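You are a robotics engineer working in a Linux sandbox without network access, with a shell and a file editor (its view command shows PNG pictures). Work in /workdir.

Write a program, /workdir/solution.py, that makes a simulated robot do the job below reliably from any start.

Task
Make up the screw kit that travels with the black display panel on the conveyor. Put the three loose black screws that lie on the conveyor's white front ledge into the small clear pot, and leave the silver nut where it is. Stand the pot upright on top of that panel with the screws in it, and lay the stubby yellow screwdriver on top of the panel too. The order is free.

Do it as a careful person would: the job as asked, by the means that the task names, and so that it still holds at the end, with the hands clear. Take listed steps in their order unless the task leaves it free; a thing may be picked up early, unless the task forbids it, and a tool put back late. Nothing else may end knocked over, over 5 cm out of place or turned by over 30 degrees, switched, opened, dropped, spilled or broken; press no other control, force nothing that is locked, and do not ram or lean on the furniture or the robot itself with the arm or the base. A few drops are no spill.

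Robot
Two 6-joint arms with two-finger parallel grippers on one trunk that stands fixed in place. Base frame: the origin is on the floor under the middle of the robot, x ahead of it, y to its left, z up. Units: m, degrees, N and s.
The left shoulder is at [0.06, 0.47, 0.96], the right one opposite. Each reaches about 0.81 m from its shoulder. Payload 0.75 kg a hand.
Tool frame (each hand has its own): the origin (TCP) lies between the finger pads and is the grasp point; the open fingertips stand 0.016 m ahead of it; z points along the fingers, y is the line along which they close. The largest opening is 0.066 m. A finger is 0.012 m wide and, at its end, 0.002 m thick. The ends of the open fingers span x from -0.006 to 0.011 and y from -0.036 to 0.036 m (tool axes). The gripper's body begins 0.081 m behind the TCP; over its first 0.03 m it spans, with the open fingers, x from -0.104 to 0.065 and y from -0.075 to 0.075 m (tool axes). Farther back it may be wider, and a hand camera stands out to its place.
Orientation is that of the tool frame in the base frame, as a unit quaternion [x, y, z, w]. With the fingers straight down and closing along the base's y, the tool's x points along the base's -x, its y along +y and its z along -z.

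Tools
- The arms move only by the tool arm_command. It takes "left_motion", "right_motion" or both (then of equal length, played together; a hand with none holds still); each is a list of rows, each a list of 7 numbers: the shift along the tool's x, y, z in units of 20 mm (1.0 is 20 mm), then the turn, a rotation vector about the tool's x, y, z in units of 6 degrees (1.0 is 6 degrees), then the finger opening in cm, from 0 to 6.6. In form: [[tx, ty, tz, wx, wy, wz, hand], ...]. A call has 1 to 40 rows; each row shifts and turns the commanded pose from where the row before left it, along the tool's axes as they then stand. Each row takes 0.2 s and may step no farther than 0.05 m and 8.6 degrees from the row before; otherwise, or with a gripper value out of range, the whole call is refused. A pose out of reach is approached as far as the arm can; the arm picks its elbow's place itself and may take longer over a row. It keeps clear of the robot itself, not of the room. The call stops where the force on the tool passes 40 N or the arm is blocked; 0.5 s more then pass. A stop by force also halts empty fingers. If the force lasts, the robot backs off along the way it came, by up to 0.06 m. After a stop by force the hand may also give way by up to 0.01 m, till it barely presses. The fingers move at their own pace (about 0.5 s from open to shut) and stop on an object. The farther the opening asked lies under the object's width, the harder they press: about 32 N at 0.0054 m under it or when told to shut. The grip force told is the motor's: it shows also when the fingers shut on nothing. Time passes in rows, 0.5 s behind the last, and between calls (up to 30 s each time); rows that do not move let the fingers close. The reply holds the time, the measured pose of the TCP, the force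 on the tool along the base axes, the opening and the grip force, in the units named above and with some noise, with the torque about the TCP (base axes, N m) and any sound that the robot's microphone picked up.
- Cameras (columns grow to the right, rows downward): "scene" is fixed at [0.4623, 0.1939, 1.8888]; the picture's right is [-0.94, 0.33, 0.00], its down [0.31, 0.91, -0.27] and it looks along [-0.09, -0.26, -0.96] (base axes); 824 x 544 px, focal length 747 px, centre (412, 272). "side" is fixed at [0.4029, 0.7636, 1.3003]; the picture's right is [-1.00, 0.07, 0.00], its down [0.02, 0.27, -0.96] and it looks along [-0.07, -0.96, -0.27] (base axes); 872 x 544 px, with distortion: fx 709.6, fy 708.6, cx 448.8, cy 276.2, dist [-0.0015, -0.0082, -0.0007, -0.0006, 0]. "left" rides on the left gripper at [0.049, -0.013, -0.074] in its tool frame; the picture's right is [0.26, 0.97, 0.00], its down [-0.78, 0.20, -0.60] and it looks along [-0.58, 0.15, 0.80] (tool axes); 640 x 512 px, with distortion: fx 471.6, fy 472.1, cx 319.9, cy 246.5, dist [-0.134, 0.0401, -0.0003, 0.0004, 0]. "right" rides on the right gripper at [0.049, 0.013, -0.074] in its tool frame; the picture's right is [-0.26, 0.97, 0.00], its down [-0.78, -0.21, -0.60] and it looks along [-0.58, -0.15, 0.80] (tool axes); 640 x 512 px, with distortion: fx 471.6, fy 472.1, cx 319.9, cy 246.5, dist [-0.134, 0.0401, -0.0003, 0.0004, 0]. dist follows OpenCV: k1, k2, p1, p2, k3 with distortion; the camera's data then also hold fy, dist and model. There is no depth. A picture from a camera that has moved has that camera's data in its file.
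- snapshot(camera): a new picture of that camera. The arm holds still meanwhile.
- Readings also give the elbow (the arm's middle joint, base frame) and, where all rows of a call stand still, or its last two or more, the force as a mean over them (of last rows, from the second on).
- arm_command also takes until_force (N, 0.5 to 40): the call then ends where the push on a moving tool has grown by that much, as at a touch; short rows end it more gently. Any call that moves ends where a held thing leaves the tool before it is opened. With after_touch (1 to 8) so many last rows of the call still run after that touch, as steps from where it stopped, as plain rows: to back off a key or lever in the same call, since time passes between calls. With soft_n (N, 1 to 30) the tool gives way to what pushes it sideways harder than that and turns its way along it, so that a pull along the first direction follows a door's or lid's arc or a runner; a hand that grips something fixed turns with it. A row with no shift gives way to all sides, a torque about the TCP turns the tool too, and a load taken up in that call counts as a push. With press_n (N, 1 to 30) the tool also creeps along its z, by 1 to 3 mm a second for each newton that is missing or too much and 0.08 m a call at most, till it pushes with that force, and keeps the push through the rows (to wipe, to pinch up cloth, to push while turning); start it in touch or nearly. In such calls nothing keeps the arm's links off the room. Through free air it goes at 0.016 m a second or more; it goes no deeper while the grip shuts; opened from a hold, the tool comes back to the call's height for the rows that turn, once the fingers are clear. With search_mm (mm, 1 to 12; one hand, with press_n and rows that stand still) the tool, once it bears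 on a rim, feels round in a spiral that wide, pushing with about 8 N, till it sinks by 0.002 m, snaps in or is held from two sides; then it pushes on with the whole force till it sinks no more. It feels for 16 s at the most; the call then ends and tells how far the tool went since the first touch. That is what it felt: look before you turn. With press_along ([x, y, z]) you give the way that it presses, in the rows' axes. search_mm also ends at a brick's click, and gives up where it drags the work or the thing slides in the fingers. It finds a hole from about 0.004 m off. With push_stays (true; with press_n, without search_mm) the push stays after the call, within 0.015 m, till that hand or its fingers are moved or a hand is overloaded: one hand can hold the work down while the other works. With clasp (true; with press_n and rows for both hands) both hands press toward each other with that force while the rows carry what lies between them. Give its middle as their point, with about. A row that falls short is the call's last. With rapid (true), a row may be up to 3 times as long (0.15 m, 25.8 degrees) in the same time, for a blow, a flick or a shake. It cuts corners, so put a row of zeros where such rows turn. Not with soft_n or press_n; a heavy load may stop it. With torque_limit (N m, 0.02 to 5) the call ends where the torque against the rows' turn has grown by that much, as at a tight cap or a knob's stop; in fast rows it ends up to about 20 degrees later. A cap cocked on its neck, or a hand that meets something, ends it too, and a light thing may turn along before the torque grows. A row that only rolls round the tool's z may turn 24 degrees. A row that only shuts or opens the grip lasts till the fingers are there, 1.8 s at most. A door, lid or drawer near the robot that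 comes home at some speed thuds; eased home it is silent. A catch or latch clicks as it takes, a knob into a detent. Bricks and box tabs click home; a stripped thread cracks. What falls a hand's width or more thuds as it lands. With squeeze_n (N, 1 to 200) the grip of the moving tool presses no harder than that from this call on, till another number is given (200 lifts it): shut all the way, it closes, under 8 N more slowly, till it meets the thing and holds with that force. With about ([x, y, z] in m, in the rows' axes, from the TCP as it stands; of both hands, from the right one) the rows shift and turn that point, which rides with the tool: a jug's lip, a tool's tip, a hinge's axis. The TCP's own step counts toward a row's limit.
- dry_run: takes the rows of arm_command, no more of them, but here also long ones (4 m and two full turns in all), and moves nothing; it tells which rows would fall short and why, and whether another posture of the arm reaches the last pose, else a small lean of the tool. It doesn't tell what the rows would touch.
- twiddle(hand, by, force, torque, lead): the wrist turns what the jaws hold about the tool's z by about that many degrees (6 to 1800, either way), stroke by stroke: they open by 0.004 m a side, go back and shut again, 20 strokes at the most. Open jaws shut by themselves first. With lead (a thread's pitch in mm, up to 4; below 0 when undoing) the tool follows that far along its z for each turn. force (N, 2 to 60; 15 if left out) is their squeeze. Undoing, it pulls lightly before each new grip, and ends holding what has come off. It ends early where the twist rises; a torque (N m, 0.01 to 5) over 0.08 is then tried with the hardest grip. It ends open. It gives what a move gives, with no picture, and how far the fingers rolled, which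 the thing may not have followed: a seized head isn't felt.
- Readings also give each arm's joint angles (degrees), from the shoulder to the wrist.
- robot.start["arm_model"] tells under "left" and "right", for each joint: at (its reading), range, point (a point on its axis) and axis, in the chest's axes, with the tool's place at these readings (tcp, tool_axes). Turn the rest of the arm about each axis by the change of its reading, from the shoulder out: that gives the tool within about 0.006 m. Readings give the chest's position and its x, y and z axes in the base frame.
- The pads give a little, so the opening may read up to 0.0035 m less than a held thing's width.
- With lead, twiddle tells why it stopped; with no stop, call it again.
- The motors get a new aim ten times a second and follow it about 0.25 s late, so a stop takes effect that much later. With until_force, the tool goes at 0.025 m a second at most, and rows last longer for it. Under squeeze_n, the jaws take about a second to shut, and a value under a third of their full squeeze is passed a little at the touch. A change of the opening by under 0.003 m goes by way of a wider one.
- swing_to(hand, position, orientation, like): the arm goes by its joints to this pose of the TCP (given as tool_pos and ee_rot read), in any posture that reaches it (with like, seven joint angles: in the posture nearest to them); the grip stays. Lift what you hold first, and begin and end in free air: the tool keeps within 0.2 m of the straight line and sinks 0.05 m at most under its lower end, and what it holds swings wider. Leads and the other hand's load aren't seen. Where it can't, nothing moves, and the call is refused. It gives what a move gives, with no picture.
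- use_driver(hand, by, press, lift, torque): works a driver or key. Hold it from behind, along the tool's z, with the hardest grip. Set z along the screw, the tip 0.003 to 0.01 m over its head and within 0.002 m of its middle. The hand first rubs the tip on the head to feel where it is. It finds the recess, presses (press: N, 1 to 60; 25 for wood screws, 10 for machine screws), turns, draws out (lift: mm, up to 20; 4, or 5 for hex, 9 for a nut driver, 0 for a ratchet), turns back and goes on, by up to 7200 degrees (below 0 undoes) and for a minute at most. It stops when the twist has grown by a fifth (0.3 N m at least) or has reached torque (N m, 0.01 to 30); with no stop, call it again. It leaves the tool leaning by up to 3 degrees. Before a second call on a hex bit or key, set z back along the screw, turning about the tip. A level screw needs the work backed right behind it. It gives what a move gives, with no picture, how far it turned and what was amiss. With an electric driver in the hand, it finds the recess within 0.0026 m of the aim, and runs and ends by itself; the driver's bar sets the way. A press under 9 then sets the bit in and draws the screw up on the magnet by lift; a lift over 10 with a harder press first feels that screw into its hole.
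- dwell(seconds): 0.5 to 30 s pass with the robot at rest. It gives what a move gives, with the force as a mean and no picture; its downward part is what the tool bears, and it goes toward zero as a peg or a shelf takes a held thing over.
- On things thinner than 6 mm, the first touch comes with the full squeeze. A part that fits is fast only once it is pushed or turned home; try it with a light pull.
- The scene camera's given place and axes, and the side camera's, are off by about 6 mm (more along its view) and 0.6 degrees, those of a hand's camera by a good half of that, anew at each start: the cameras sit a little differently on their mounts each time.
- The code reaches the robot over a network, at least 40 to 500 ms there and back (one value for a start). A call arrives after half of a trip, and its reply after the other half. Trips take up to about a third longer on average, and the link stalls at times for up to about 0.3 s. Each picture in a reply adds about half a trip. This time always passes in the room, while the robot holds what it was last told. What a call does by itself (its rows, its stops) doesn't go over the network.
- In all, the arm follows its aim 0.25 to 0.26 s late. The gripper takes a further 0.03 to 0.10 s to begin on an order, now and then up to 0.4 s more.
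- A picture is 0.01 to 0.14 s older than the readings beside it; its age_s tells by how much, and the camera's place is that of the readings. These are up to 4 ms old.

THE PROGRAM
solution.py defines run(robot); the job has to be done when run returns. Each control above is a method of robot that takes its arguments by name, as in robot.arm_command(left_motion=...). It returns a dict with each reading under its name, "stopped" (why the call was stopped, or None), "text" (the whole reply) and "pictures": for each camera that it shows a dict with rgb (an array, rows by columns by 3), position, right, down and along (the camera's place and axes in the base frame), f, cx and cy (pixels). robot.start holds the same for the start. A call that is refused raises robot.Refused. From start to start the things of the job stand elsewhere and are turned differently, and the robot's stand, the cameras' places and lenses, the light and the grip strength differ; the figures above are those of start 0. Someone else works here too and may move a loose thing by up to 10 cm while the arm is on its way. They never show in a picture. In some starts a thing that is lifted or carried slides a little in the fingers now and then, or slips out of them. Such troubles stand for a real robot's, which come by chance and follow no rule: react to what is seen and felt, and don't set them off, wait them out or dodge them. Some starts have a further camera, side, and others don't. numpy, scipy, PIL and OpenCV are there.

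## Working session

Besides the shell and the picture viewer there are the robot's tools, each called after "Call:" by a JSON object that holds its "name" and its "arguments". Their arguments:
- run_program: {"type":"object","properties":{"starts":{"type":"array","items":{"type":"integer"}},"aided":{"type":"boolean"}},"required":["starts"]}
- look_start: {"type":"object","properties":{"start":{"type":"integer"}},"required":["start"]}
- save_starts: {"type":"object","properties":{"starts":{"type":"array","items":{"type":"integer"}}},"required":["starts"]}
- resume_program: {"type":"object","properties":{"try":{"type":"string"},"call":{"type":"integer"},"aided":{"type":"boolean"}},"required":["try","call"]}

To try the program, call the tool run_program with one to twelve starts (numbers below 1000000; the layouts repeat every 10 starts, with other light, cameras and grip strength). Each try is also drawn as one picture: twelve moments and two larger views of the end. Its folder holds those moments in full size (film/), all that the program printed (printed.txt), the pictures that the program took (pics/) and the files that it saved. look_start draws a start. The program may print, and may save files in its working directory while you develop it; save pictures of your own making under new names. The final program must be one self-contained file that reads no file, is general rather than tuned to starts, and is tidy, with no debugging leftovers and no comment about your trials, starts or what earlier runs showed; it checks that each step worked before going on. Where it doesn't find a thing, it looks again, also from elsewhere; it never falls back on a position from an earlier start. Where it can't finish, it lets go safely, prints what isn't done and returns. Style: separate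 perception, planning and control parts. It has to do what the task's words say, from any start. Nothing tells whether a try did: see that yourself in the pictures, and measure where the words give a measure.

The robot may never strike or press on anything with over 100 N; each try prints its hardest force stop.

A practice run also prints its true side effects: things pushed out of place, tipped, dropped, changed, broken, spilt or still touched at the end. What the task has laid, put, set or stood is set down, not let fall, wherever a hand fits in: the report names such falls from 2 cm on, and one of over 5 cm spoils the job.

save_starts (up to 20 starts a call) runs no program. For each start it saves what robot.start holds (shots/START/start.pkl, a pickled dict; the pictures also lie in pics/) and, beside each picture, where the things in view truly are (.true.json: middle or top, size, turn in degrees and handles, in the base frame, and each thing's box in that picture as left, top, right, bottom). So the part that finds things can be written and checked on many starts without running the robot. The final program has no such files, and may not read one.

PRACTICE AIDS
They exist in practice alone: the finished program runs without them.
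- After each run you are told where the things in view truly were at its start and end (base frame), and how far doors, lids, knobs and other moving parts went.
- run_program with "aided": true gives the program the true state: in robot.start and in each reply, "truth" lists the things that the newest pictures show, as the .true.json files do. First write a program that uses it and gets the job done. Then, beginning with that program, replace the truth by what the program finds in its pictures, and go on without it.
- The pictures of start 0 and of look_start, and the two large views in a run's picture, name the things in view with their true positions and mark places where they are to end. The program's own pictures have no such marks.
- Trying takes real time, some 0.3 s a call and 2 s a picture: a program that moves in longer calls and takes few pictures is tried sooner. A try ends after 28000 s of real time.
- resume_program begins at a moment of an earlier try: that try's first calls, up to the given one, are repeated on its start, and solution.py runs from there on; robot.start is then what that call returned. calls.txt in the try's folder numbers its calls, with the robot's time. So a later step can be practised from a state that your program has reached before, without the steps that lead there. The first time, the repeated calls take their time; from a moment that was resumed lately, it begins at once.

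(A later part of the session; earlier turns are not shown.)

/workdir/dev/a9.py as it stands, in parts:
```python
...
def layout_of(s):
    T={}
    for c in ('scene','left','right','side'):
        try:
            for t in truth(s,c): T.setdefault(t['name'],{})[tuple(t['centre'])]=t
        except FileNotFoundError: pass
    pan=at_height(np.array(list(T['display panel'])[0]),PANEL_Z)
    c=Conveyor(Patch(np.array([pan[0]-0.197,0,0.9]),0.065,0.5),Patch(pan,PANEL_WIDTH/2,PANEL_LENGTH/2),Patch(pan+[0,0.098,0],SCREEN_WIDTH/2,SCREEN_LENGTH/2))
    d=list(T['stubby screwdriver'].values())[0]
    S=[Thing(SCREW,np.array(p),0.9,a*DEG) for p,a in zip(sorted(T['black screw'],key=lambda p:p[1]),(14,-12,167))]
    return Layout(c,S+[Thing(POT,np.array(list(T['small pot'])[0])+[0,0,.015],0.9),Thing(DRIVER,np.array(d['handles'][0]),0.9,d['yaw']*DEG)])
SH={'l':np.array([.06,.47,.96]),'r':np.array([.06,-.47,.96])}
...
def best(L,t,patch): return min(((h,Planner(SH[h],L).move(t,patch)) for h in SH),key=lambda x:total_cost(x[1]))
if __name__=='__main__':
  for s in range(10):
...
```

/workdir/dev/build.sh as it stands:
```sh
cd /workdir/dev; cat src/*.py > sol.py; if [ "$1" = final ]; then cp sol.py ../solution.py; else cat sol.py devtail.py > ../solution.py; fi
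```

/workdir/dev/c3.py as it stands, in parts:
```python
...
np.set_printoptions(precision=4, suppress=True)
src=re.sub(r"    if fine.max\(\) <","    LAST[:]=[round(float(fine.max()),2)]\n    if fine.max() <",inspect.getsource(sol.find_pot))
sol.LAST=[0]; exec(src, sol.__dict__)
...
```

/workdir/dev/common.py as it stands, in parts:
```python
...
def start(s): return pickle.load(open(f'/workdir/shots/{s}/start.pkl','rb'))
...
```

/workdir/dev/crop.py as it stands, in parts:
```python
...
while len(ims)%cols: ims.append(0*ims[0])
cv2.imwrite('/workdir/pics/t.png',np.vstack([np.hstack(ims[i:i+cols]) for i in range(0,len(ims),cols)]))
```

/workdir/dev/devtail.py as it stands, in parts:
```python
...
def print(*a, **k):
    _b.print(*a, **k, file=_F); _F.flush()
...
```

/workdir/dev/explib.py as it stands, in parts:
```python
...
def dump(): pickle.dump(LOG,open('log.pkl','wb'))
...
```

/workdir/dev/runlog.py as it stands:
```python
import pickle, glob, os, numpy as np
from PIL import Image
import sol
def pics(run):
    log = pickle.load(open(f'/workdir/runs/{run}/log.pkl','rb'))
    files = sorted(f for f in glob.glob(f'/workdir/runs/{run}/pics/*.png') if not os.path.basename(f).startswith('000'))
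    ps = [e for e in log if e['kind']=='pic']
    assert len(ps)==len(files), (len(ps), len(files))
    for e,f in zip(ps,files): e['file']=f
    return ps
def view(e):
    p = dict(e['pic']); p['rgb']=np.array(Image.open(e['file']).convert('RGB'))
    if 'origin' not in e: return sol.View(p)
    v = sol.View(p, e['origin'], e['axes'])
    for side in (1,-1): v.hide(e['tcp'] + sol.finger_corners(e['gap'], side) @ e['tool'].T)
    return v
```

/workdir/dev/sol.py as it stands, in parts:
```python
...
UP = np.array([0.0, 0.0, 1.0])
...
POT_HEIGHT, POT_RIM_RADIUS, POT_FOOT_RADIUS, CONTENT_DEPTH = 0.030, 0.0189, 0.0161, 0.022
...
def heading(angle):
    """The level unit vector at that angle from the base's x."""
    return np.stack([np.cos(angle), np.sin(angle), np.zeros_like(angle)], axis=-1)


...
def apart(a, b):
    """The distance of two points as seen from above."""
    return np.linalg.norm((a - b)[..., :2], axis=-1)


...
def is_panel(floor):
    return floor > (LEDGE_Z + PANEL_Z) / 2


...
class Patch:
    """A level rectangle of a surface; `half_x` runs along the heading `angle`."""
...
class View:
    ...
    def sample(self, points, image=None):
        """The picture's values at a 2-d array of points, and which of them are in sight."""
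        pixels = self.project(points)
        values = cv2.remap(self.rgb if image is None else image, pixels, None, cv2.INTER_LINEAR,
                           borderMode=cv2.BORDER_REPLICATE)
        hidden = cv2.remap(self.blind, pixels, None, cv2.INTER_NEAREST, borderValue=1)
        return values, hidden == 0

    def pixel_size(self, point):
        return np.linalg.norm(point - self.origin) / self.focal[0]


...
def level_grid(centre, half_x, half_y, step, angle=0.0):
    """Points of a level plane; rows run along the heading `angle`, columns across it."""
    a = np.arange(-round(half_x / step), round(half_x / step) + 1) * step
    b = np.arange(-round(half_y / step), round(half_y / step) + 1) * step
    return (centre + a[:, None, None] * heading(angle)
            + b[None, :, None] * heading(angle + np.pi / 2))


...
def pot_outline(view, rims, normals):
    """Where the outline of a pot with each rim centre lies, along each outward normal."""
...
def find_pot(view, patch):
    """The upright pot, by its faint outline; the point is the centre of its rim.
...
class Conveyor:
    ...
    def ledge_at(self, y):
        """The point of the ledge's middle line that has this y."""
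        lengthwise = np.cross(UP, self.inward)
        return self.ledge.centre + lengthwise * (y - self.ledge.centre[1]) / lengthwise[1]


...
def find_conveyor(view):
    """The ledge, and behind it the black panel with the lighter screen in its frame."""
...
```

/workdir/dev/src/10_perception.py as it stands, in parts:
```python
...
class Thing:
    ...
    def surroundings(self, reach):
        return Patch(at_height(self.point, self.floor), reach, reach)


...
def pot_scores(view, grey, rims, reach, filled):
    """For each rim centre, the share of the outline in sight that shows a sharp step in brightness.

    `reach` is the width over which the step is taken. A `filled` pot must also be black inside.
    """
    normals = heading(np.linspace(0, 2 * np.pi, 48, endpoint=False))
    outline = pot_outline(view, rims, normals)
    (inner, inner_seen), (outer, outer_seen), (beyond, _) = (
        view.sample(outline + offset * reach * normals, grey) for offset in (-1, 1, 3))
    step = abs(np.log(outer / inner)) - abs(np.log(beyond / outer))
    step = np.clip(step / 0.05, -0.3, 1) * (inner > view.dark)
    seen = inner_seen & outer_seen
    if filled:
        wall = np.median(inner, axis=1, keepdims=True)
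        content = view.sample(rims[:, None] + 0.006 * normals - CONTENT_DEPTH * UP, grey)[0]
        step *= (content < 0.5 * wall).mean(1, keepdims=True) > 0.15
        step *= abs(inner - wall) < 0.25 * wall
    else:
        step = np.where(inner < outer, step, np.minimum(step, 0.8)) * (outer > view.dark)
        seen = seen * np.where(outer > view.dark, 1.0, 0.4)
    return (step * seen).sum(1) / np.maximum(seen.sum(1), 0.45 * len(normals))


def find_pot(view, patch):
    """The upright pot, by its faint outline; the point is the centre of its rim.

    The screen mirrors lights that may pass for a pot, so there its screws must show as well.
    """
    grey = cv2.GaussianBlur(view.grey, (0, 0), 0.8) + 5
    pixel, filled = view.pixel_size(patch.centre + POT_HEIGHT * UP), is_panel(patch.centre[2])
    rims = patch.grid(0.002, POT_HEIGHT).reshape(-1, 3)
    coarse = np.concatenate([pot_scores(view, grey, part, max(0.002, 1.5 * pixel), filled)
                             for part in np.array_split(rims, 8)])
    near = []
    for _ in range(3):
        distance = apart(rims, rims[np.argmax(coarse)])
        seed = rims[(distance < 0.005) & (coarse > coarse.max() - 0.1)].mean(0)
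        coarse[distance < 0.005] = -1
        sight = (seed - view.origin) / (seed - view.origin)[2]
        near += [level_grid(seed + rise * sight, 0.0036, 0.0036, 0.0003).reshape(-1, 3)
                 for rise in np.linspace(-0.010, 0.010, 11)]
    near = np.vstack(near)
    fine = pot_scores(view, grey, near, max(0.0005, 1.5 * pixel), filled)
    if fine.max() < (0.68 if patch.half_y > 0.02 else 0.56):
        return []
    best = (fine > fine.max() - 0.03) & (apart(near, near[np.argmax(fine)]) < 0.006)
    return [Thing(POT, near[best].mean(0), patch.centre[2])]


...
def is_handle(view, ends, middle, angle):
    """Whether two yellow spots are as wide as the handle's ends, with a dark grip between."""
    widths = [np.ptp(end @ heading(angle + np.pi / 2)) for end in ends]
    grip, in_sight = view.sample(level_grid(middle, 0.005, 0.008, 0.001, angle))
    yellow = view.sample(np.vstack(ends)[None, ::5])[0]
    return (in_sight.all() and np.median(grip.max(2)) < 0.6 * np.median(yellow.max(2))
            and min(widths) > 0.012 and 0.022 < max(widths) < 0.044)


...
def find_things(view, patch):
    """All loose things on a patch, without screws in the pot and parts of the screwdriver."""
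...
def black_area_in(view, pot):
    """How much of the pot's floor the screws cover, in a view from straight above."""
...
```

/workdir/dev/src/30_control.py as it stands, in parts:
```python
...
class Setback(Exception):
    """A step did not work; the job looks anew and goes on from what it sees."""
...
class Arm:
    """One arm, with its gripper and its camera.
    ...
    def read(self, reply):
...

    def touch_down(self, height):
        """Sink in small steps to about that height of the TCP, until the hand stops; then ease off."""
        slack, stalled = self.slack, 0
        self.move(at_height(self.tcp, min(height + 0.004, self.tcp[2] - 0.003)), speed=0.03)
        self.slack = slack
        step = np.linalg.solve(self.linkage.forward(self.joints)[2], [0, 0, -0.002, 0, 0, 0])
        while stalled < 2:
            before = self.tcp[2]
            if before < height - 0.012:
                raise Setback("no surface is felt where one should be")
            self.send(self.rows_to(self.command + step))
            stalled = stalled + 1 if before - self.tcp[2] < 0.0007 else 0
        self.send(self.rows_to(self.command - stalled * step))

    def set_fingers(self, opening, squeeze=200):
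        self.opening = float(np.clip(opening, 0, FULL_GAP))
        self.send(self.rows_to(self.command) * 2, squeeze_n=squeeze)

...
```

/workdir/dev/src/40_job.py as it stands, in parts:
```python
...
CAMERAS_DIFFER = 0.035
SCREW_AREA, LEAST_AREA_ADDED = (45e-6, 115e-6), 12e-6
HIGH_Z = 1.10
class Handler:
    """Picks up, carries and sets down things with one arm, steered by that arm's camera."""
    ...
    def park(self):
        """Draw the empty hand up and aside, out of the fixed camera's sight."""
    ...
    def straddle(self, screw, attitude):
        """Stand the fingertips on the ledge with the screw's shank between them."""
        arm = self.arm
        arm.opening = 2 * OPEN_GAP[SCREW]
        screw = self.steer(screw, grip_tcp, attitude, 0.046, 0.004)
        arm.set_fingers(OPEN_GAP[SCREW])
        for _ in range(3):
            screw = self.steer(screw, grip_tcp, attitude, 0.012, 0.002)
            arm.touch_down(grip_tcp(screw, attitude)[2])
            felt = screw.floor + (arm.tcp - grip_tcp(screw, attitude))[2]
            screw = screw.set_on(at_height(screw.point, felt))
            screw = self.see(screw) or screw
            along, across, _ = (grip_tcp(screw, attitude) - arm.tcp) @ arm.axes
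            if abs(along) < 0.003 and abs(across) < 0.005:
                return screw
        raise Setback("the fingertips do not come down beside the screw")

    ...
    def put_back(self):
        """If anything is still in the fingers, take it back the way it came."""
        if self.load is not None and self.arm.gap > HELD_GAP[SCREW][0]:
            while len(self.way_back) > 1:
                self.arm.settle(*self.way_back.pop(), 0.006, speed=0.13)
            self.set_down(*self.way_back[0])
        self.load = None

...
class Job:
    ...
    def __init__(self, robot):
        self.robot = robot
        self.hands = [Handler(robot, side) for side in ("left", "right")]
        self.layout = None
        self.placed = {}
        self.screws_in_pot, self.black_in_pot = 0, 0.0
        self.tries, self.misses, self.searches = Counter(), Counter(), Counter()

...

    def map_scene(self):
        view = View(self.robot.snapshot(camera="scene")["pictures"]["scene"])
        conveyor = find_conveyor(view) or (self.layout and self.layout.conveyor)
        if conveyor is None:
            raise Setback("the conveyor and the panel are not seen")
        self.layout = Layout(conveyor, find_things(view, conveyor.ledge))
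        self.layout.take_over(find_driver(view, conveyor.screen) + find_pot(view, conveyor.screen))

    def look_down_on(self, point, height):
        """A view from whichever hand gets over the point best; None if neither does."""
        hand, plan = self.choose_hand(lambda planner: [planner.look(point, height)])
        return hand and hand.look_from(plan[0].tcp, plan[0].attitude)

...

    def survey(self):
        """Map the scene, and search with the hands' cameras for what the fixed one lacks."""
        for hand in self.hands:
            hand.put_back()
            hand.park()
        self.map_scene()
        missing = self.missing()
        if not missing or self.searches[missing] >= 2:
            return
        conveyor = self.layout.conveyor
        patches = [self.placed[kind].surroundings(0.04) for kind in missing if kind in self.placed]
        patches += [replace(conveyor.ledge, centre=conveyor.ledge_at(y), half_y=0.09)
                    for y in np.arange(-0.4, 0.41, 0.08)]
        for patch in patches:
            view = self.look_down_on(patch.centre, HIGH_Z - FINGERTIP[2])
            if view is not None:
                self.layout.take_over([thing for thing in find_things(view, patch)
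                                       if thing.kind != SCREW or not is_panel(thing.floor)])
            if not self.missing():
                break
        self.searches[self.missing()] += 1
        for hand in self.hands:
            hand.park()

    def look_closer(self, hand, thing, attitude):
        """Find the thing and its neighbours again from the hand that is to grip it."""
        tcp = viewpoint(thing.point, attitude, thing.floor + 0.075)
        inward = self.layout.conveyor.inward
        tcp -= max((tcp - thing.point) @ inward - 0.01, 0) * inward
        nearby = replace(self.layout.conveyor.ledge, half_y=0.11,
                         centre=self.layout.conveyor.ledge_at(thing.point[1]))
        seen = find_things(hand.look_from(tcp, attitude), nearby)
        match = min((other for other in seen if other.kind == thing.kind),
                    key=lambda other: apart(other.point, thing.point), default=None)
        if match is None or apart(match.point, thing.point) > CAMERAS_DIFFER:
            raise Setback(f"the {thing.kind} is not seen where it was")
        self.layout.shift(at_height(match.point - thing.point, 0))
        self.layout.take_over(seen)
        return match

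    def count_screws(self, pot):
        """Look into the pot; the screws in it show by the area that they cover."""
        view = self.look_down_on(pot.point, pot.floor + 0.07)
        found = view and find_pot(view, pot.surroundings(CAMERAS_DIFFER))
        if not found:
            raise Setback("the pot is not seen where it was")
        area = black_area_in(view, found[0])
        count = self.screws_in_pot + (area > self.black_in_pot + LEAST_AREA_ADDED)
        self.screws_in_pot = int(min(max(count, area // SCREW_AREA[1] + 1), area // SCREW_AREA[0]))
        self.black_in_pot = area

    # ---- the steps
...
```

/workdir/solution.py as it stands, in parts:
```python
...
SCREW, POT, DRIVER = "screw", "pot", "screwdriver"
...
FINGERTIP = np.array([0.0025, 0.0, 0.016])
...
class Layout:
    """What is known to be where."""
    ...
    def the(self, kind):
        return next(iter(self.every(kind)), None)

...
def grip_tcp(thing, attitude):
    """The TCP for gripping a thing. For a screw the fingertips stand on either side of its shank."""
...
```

```bash
cd /workdir/dev; time python3 c3.py $(cd ../runs; ls -d 009_* 010_* 011_*)
```

```text
558 371
pos (0.38, '009_start21', 15, 19, None)
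pos (0.4, '011_start44', 12, 21, None)
pos (0.43, '009_start29', 19, 20, None)
pos (0.46, '010_start34', 34, 20, None)
pos (0.52, '009_start29', 20, 20, None)
pos (0.52, '010_start34', 36, 20, None)
pos (0.55, '011_start49', 31, 20, None)
pos (0.59, '011_start46', 62, 'scene', None)
pos (0.6, '011_start55', 45, 'scene', None)
pos (0.63, '009_start29', 18, 20, None)
[(0.59, '011_start46', 62, 'scene', None), (0.6, '011_start55', 45, 'scene', None), (0.68, '010_start47', 40, 'scene', [10, 2, -2])]
[(0.69, '011_start50', 25, 3, [5, 19, -7]), (0.71, '011_start50', 29, 66, [4, 20, -10]), (0.73, '010_start35', 45, 'scene', [-1, 24, -2]), (0.75, '010_start30', 43, 66, [9, 27, -5]), (0.82, '010_start30', 45, 54, [8, 19, -10])]
neg (0.7, '009_start29', 51, 'scene')
neg (0.69, '010_start32', 40, 'scene')
neg (0.69, '011_start42', 41, 'scene')
neg (0.68, '009_start21', 0, 'scene')
neg (0.68, '009_start21', 4, 'scene')
neg (0.66, '010_start32', 5, 54)
neg (0.64, '009_start21', 43, 'scene')
neg (0.63, '010_start41', 19, 'scene')
real	6m13.389s
user	9m43.112s
sys	1m33.619s
```

```bash
cd /workdir/dev; cat > c4.py <<'E'
# cache best pot candidates, true and false
from runlog import *
import sol, inspect, sys, re, pickle, os
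from multiprocessing import Pool
from sol import *
cv2.setNumThreads(1)
src=re.sub(r"    if fine.max\(\) <","    LAST[:]=[round(float(fine.max()),2),near[np.argmax(fine)]]\n    if fine.max() <",inspect.getsource(sol.find_pot))
sol.LAST=[0]; exec(src, sol.__dict__)
def do(run):
    out=[]; last=None; cv=None
    for k,e in enumerate(pics(run)):
        t=[t for t in e['truth'] or [] if t['name']=='small pot']
        if t: last=np.array(t[0]['centre'])
        if last is None: continue
        c=last; v=view(e); jobs=[]
        if 'origin' not in e:
            if e['cam']!='scene': continue
            cv=cv or find_conveyor(v)
            jobs=[(cv.ledge,c[2]<0.93),(cv.screen,1<c[2]<1.05)]
        elif 0.015<e['gap']<0.045: continue
        elif apart(c,e['tcp'])<0.06: jobs=[(Patch(c-0.015*UP,0.04,0.04),True)]
        elif apart(c,e['tcp'])>0.15 and e['tcp'][2]<1.03 and e['gap']>0.06: jobs=[(replace(cv.ledge,centre=cv.ledge_at(e['tcp'][1]),half_y=0.09),False)]
        for patch,has in jobs:
            sol.find_pot(v,patch); out.append(dict(run=run,k=k,has=has,score=sol.LAST[0],rim=sol.LAST[1],true=c+0.015*UP,patch=patch,scene='origin' not in e,gap=e.get('gap')))
    return out
if __name__=='__main__':
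    pickle.dump(sum(Pool().map(do,sys.argv[1:]),[]),open('pots.pkl','wb'))
E
time OMP_NUM_THREADS=1 python3 c4.py $(cd ../runs; ls -d 009_* 010_* 011_*)
cat > c5.py <<'E'
from runlog import *
from sol import *
import functools
pics=functools.lru_cache(None)(pics)
D=pickle.load(open('pots.pkl','rb'))
def tile(ds,key='score'):
    ims=[]
    for d in ds:
        v=view(pics(d['run'])[d['k']]); im=v.sample(level_grid(d['rim'],0.033,0.033,0.0005))[0][...,::-1].astype(np.uint8).copy()
        cv2.putText(im,f"{d['run'][9:]}:{d['k']} {d[key]:.2f}",(2,12),0,0.4,(0,0,255),1); ims.append(im)
    while len(ims)%10: ims.append(0*ims[0])
    cv2.imwrite('/workdir/pics/t.png',np.vstack([np.hstack(ims[i:i+10]) for i in range(0,len(ims),10)]))
if __name__=='__main__':
    P=sorted([d for d in D if d['has']],key=lambda d:d['score']); N=sorted([d for d in D if not d['has']],key=lambda d:-d['score'])
    print(len(P),len(N)); tile(P[:30]+N[:20])
E
python3 c5.py
```

```text
549 221
real	4m41.215s
user	7m16.812s
sys	1m14.170s
```

View /workdir/pics/t.png

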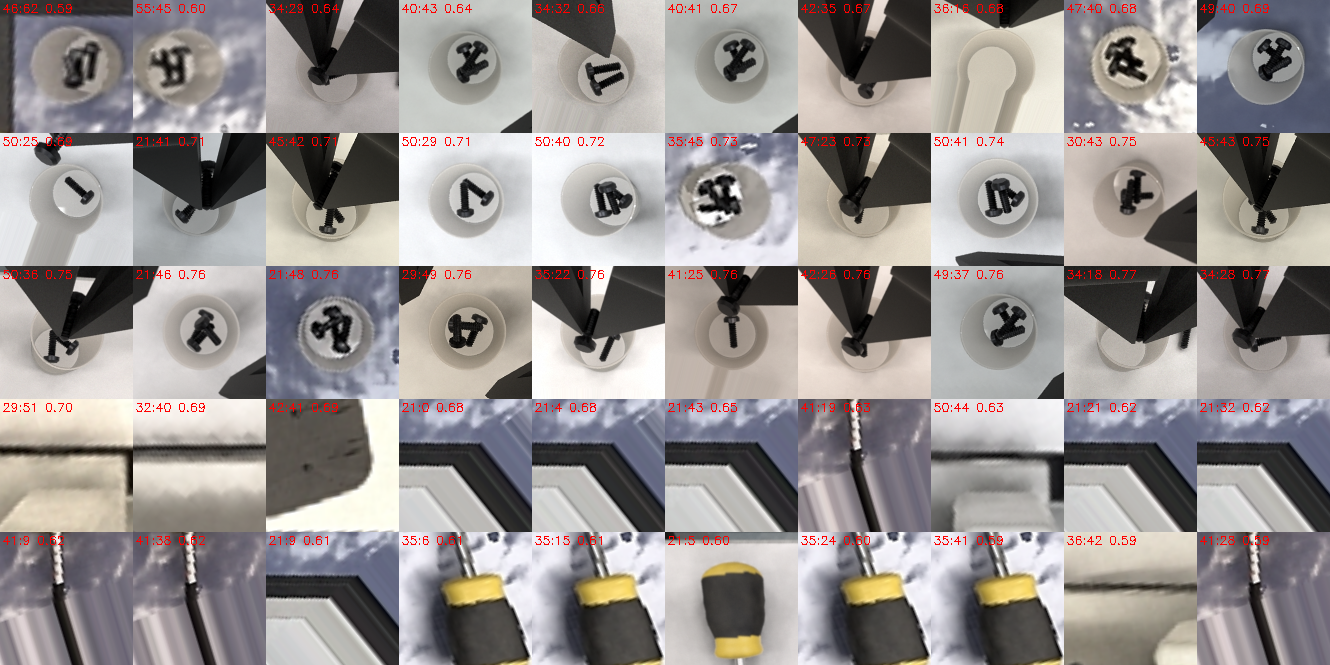

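```bash
cd /workdir/dev; cat > c6.py <<'E'
from c5 import *
from multiprocessing import Pool
P=sorted([d for d in D if d['has']],key=lambda d:d['score'])[:70]; N=sorted([d for d in D if not d['has']],key=lambda d:-d['score'])[:70]
def variants(view,grey,rims,reach,filled):
    ang=np.linspace(0, 2 * np.pi, 48, endpoint=False); normals = heading(ang); tang=heading(ang+np.pi/2)
    outline = pot_outline(view, rims, normals)
    (inner, inner_seen), (outer, outer_seen), (beyond, _) = (view.sample(outline + offset * reach * normals, grey) for offset in (-1, 1, 3))
    a,b=(view.sample(outline + offset * reach * tang, grey)[0] for offset in (-1,1))
    out={}
    for thr in (0.05,0.03,0.02):
      for tw in (0,1,2):
        step = abs(np.log(outer / inner)) - np.maximum(abs(np.log(beyond / outer)),tw*abs(np.log(a/b)))
        step = np.clip(step / thr, -0.3, 1) * (inner > view.dark)
        seen = inner_seen & outer_seen
        if filled:
            wall = np.median(inner, axis=1, keepdims=True)
            content = view.sample(rims[:, None] + 0.006 * normals - CONTENT_DEPTH * UP, grey)[0]
            step *= (content < 0.5 * wall).mean(1, keepdims=True) > 0.15
            step *= abs(inner - wall) < 0.25 * wall
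        else:
            step = np.where(inner < outer, step, np.minimum(step, 0.8)) * (outer > view.dark)
            seen = seen * np.where(outer > view.dark, 1.0, 0.4)
        for least in (0.45,0.55):
            den=np.maximum(seen.sum(1), least * len(normals))
            out[thr,tw,least,0]=((step * seen).sum(1) / den).max()
            s=(step * seen).sum(1) / den
            out[thr,tw,least,1]=(s-abs(((step-s[:,None])*seen)@np.exp(2j*ang))/den).max()
    return out
def do(d):
    v=view(pics(d['run'])[d['k']]); grey = cv2.GaussianBlur(v.grey, (0, 0), 0.8) + 5
    seed=d['rim']; sight = (seed - v.origin) / (seed - v.origin)[2]
    near=np.vstack([level_grid(seed + rise * sight, 0.0024, 0.0024, 0.0003).reshape(-1, 3) for rise in np.linspace(-0.004, 0.004, 5)])
    return variants(v,grey,near,max(0.0005,1.5*v.pixel_size(seed)),is_panel(d['patch'].centre[2]))
if __name__=='__main__':
    p=Pool().map(do,P); n=Pool().map(do,N)
    for key in p[0]:
        a=np.sort([x[key] for x in p]); b=np.sort([x[key] for x in n])[::-1]
        print(key,a[[0,1,2,4,9,30]].round(2),b[[0,1,2,4,9,30]].round(2),round(a[:10].mean()-b[:10].mean(),2))
E
python3 c6.py
```

```text
(0.05, 0, 0.45, 0) [0.6  0.62 0.64 0.67 0.71 0.77] [0.69 0.69 0.69 0.68 0.62 0.55] 0.0
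(0.05, 0, 0.45, 1) [0.5  0.52 0.52 0.53 0.59 0.68] [0.67 0.58 0.58 0.54 0.51 0.44] -0.01
(0.05, 0, 0.55, 0) [0.6  0.62 0.64 0.66 0.69 0.77] [0.69 0.69 0.69 0.63 0.6  0.55] 0.02
(0.05, 0, 0.55, 1) [0.5  0.51 0.52 0.53 0.57 0.68] [0.67 0.58 0.58 0.53 0.51 0.44] -0.01
(0.05, 1, 0.45, 0) [0.43 0.54 0.56 0.65 0.68 0.75] [0.66 0.59 0.53 0.5  0.46 0.4 ] 0.1
(0.05, 1, 0.45, 1) [0.34 0.45 0.51 0.52 0.55 0.67] [0.61 0.43 0.4  0.37 0.32 0.22] 0.11
(0.05, 1, 0.55, 0) [0.43 0.54 0.56 0.64 0.68 0.75] [0.66 0.59 0.53 0.49 0.45 0.4 ] 0.1
(0.05, 1, 0.55, 1) [0.34 0.45 0.5  0.52 0.55 0.67] [0.61 0.43 0.4  0.37 0.31 0.22] 0.11
(0.05, 2, 0.45, 0) [0.26 0.48 0.5  0.6  0.65 0.72] [0.53 0.52 0.46 0.45 0.36 0.26] 0.11
(0.05, 2, 0.45, 1) [0.22 0.43 0.44 0.46 0.51 0.64] [0.39 0.38 0.32 0.29 0.25 0.11] 0.15
(0.05, 2, 0.55, 0) [0.26 0.48 0.5  0.6  0.64 0.72] [0.53 0.52 0.46 0.45 0.36 0.26] 0.11
(0.05, 2, 0.55, 1) [0.22 0.43 0.44 0.45 0.51 0.62] [0.39 0.38 0.32 0.29 0.25 0.1 ] 0.15
(0.03, 0, 0.45, 0) [0.61 0.67 0.7  0.72 0.75 0.83] [0.79 0.73 0.72 0.69 0.65 0.59] 0.01
(0.03, 0, 0.45, 1) [0.55 0.59 0.6  0.62 0.65 0.74] [0.67 0.66 0.61 0.56 0.54 0.48] 0.03
(0.03, 0, 0.55, 0) [0.61 0.67 0.69 0.71 0.74 0.83] [0.79 0.73 0.72 0.67 0.64 0.58] 0.02
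(0.03, 0, 0.55, 1) [0.55 0.56 0.59 0.6  0.65 0.74] [0.67 0.66 0.61 0.56 0.54 0.48] 0.03
(0.03, 1, 0.45, 0) [0.47 0.56 0.65 0.68 0.74 0.81] [0.66 0.64 0.57 0.55 0.53 0.43] 0.1
(0.03, 1, 0.45, 1) [0.37 0.51 0.53 0.58 0.62 0.72] [0.61 0.52 0.51 0.45 0.38 0.25] 0.11
(0.03, 1, 0.55, 0) [0.47 0.56 0.65 0.68 0.73 0.81] [0.66 0.64 0.57 0.55 0.5  0.42] 0.1
(0.03, 1, 0.55, 1) [0.37 0.51 0.53 0.56 0.62 0.72] [0.61 0.52 0.51 0.45 0.36 0.25] 0.1
(0.03, 2, 0.45, 0) [0.29 0.49 0.58 0.62 0.7  0.78] [0.56 0.54 0.51 0.49 0.39 0.28] 0.11
(0.03, 2, 0.45, 1) [0.25 0.44 0.47 0.53 0.56 0.69] [0.46 0.4  0.39 0.38 0.26 0.15] 0.14
(0.03, 2, 0.55, 0) [0.29 0.49 0.58 0.62 0.69 0.78] [0.56 0.54 0.51 0.49 0.39 0.28] 0.11
(0.03, 2, 0.55, 1) [0.25 0.44 0.47 0.53 0.55 0.68] [0.46 0.4  0.39 0.38 0.26 0.15] 0.14
(0.02, 0, 0.45, 0) [0.62 0.69 0.7  0.75 0.8  0.86] [0.81 0.77 0.73 0.7  0.68 0.63] 0.02
(0.02, 0, 0.45, 1) [0.59 0.62 0.63 0.66 0.69 0.79] [0.69 0.67 0.64 0.62 0.58 0.52] 0.03
(0.02, 0, 0.55, 0) [0.62 0.69 0.7  0.75 0.78 0.86] [0.81 0.77 0.73 0.69 0.67 0.6 ] 0.02
(0.02, 0, 0.55, 1) [0.59 0.6  0.62 0.64 0.68 0.79] [0.69 0.67 0.64 0.62 0.58 0.51] 0.02
(0.02, 1, 0.45, 0) [0.49 0.57 0.66 0.71 0.78 0.84] [0.69 0.66 0.64 0.6  0.54 0.44] 0.09
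(0.02, 1, 0.45, 1) [0.38 0.55 0.56 0.63 0.66 0.76] [0.61 0.6  0.59 0.52 0.4  0.27] 0.09
(0.02, 1, 0.55, 0) [0.49 0.57 0.66 0.71 0.76 0.84] [0.69 0.66 0.64 0.6  0.54 0.43] 0.08
(0.02, 1, 0.55, 1) [0.38 0.55 0.56 0.6  0.66 0.76] [0.61 0.6  0.59 0.52 0.36 0.27] 0.09
(0.02, 2, 0.45, 0) [0.31 0.49 0.59 0.64 0.73 0.79] [0.62 0.58 0.55 0.53 0.41 0.29] 0.09
(0.02, 2, 0.45, 1) [0.25 0.45 0.51 0.55 0.6  0.72] [0.55 0.47 0.46 0.41 0.27 0.17] 0.12
(0.02, 2, 0.55, 0) [0.31 0.49 0.59 0.64 0.72 0.79] [0.62 0.58 0.55 0.53 0.41 0.29] 0.09
(0.02, 2, 0.55, 1) [0.25 0.45 0.51 0.55 0.6  0.72] [0.55 0.47 0.46 0.41 0.27 0.16] 0.12
```

```bash
cd /workdir/dev; python3 - <<'E'
def rep(s,a,b):
    assert s.count(a)==1,a
    return s.replace(a,b)
p='src/10_perception.py'; s=open(p).read()
s=rep(s,'''    `reach` is the width over which the step is taken. A `filled` pot must also be black inside.
''','''    The step is taken over `reach` to either side, and must exceed the change just beyond the outline
    and along it. A `filled` pot must also be black inside.
''')
s=rep(s,'''    step = abs(np.log(outer / inner)) - abs(np.log(beyond / outer))
    step = np.clip(step / 0.05, -0.3, 1) * (inner > view.dark)
''','''    ahead, behind = (view.sample(outline + offset * reach * np.cross(UP, normals), grey)[0]
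                     for offset in (1, -1))
    unrest = np.maximum(abs(np.log(beyond / outer)), 1.3 * abs(np.log(ahead / behind)))
    step = np.clip((abs(np.log(outer / inner)) - unrest) / 0.03, -0.3, 1) * (inner > view.dark)
''')
s=rep(s,"np.linspace(-0.010, 0.010, 11)","np.linspace(-0.012, 0.012, 13)")
s=rep(s,"(0.68 if patch.half_y > 0.02 else 0.56)","(0.62 if patch.half_y > 0.02 else 0.52)")
s=rep(s,'''    yellow = view.sample(np.vstack(ends)[None, ::5])[0]
''','''    yellow = view.sample(np.vstack(ends)[None, ::5])[0]
    stretch = np.linalg.norm(view.origin - middle) / (view.origin - middle)[2]
''')
s=rep(s,"0.022 < max(widths) < 0.044)","0.022 < max(widths) < 0.044 * stretch)")
open(p,'w').write(s)

p='src/30_control.py'; s=open(p).read()
s=rep(s,'''    def touch_down(self, height):
        """Sink in small steps to about that height of the TCP, until the hand stops; then ease off."""
''','''    def touch_down(self, height, keep_touch=False):
        """Sink in small steps to about that height of the TCP, until the hand stops; then ease off."""
''')
s=rep(s,"self.command - stalled * step","self.command - (1 if keep_touch else 2) * step")
open(p,'w').write(s)

p='src/40_job.py'; s=open(p).read()
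s=rep(s,"arm.touch_down(grip_tcp(screw, attitude)[2])","arm.touch_down(grip_tcp(screw, attitude)[2], keep_touch=True)")
s=rep(s,"        self.placed = {}\n","        self.placed, self.unconfirmed = {}, []\n")
s=rep(s,'''        self.layout = Layout(conveyor, find_things(view, conveyor.ledge))
''','''        self.layout = Layout(conveyor, [thing for thing in find_things(view, conveyor.ledge)
                                        if not self.is_phantom(thing)])
''')
s=rep(s,'''    def map_scene(self):
''','''    def is_phantom(self, thing):
        """Whether a hand has twice looked in vain for such a thing at this very spot."""
        return sum(other.kind == thing.kind and apart(other.point, thing.point) < 0.004
                   for other in self.unconfirmed) >= 2

    def map_scene(self):
''')
s=rep(s,'''> CAMERAS_DIFFER:
''','''> CAMERAS_DIFFER:
            self.unconfirmed.append(thing)
''')
s=rep(s,'''        self.map_scene()
        missing = self.missing()
        if not missing or self.searches[missing] >= 2:
            return
        conveyor = self.layout.conveyor
        patches = [self.placed[kind].surroundings(0.04) for kind in missing if kind in self.placed]
''','''        self.map_scene()
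        if self.missing() and self.searches[self.missing()] < 2:
            self.search()
            self.searches[self.missing()] += 1
            self.clear_hands()

    def search(self):
        """Look from close by into the pot, at what was set down, and along the ledge."""
        conveyor = self.layout.conveyor
        if SCREW in self.missing() and POT not in self.missing():
            self.count_screws(self.layout.the(POT))
        patches = [self.placed[kind].surroundings(0.04) for kind in self.missing()
                   if kind in self.placed]
''')
s=rep(s,'''        for patch in patches:
            view = self.look_down_on(patch.centre, HIGH_Z - FINGERTIP[2])
            if view is not None:
''','''        for patch in patches:
            view = self.missing() and self.look_down_on(patch.centre, HIGH_Z - FINGERTIP[2])
            if view:
''')
s=rep(s,'''            if not self.missing():
                break
        self.searches[self.missing()] += 1
        for hand in self.hands:
            hand.park()
''','')
s=rep(s,'''    def survey(self):
        """Map the scene, and search with the hands' cameras for what the fixed one lacks."""
        for hand in self.hands:
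            hand.put_back()
            hand.park()
''','''    def clear_hands(self):
        for hand in self.hands:
            hand.put_back()
            hand.park()

    def survey(self):
        """Map the scene, and search with the hands' cameras for what the fixed one lacks."""
        self.clear_hands()
''')
s=rep(s,'''        if not found:
            raise Setback("the pot is not seen where it was")
        area = black_area_in(view, found[0])
        count = self.screws_in_pot + (area > self.black_in_pot + LEAST_AREA_ADDED)
        self.screws_in_pot = int(min(max(count, area // SCREW_AREA[1] + 1), area // SCREW_AREA[0]))
        self.black_in_pot = area
''','''        if found:
            area = black_area_in(view, found[0])
            count = self.screws_in_pot + (area > self.black_in_pot + LEAST_AREA_ADDED)
            fewest, most = area // SCREW_AREA[1] + 1, area // SCREW_AREA[0]
            self.screws_in_pot, self.black_in_pot = int(min(max(count, fewest), most)), area
''')
open(p,'w').write(s)
E
cat > droptail.py <<'E'

# ---- practice only: let go of things on the way, to try the recovery
_pending = {}
_carry = Handler.carry
_state = dict(drop=False)
def _c(s, tcp, attitude):
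    if not _pending:
        rng = _state['rng'] = np.random.default_rng(int(abs(np.sum(s.arm.robot.start['pictures']['scene']['rgb'], dtype=np.int64))))
        _pending.update({k: int(rng.integers(1, 2 if k == SCREW else 4)) for k in KINDS})
    if np.linalg.norm(tcp - s.arm.tcp) > 0.052 and _pending.get(s.load, 0) and len(s.way_back) > _pending[s.load]:
        _pending[s.load] = 0; _state['drop'] = True
    _carry(s, tcp, attitude)
Handler.carry = _c
_send2 = Arm.send
def _s2(s, rows, **k):
    if _state['drop']:
        _state['drop'] = False
        n = int(_state['rng'].integers(1, len(rows) - 1))
        rows = rows[:n + 3]
        for r in rows[n:]: r[6] = s.gap * 100 + 0.5
        _send2(s, rows); s.set_fingers(0)
        raise Setback(f'TEST DROP at {s.tcp}')
    _send2(s, rows, **k)
Arm.send = _s2
E
sh build.sh; cat droptail.py >> ../solution.py; echo "KINDS=(POT,DRIVER,SCREW)" >> ../solution.py
```

```text
(no output)
```

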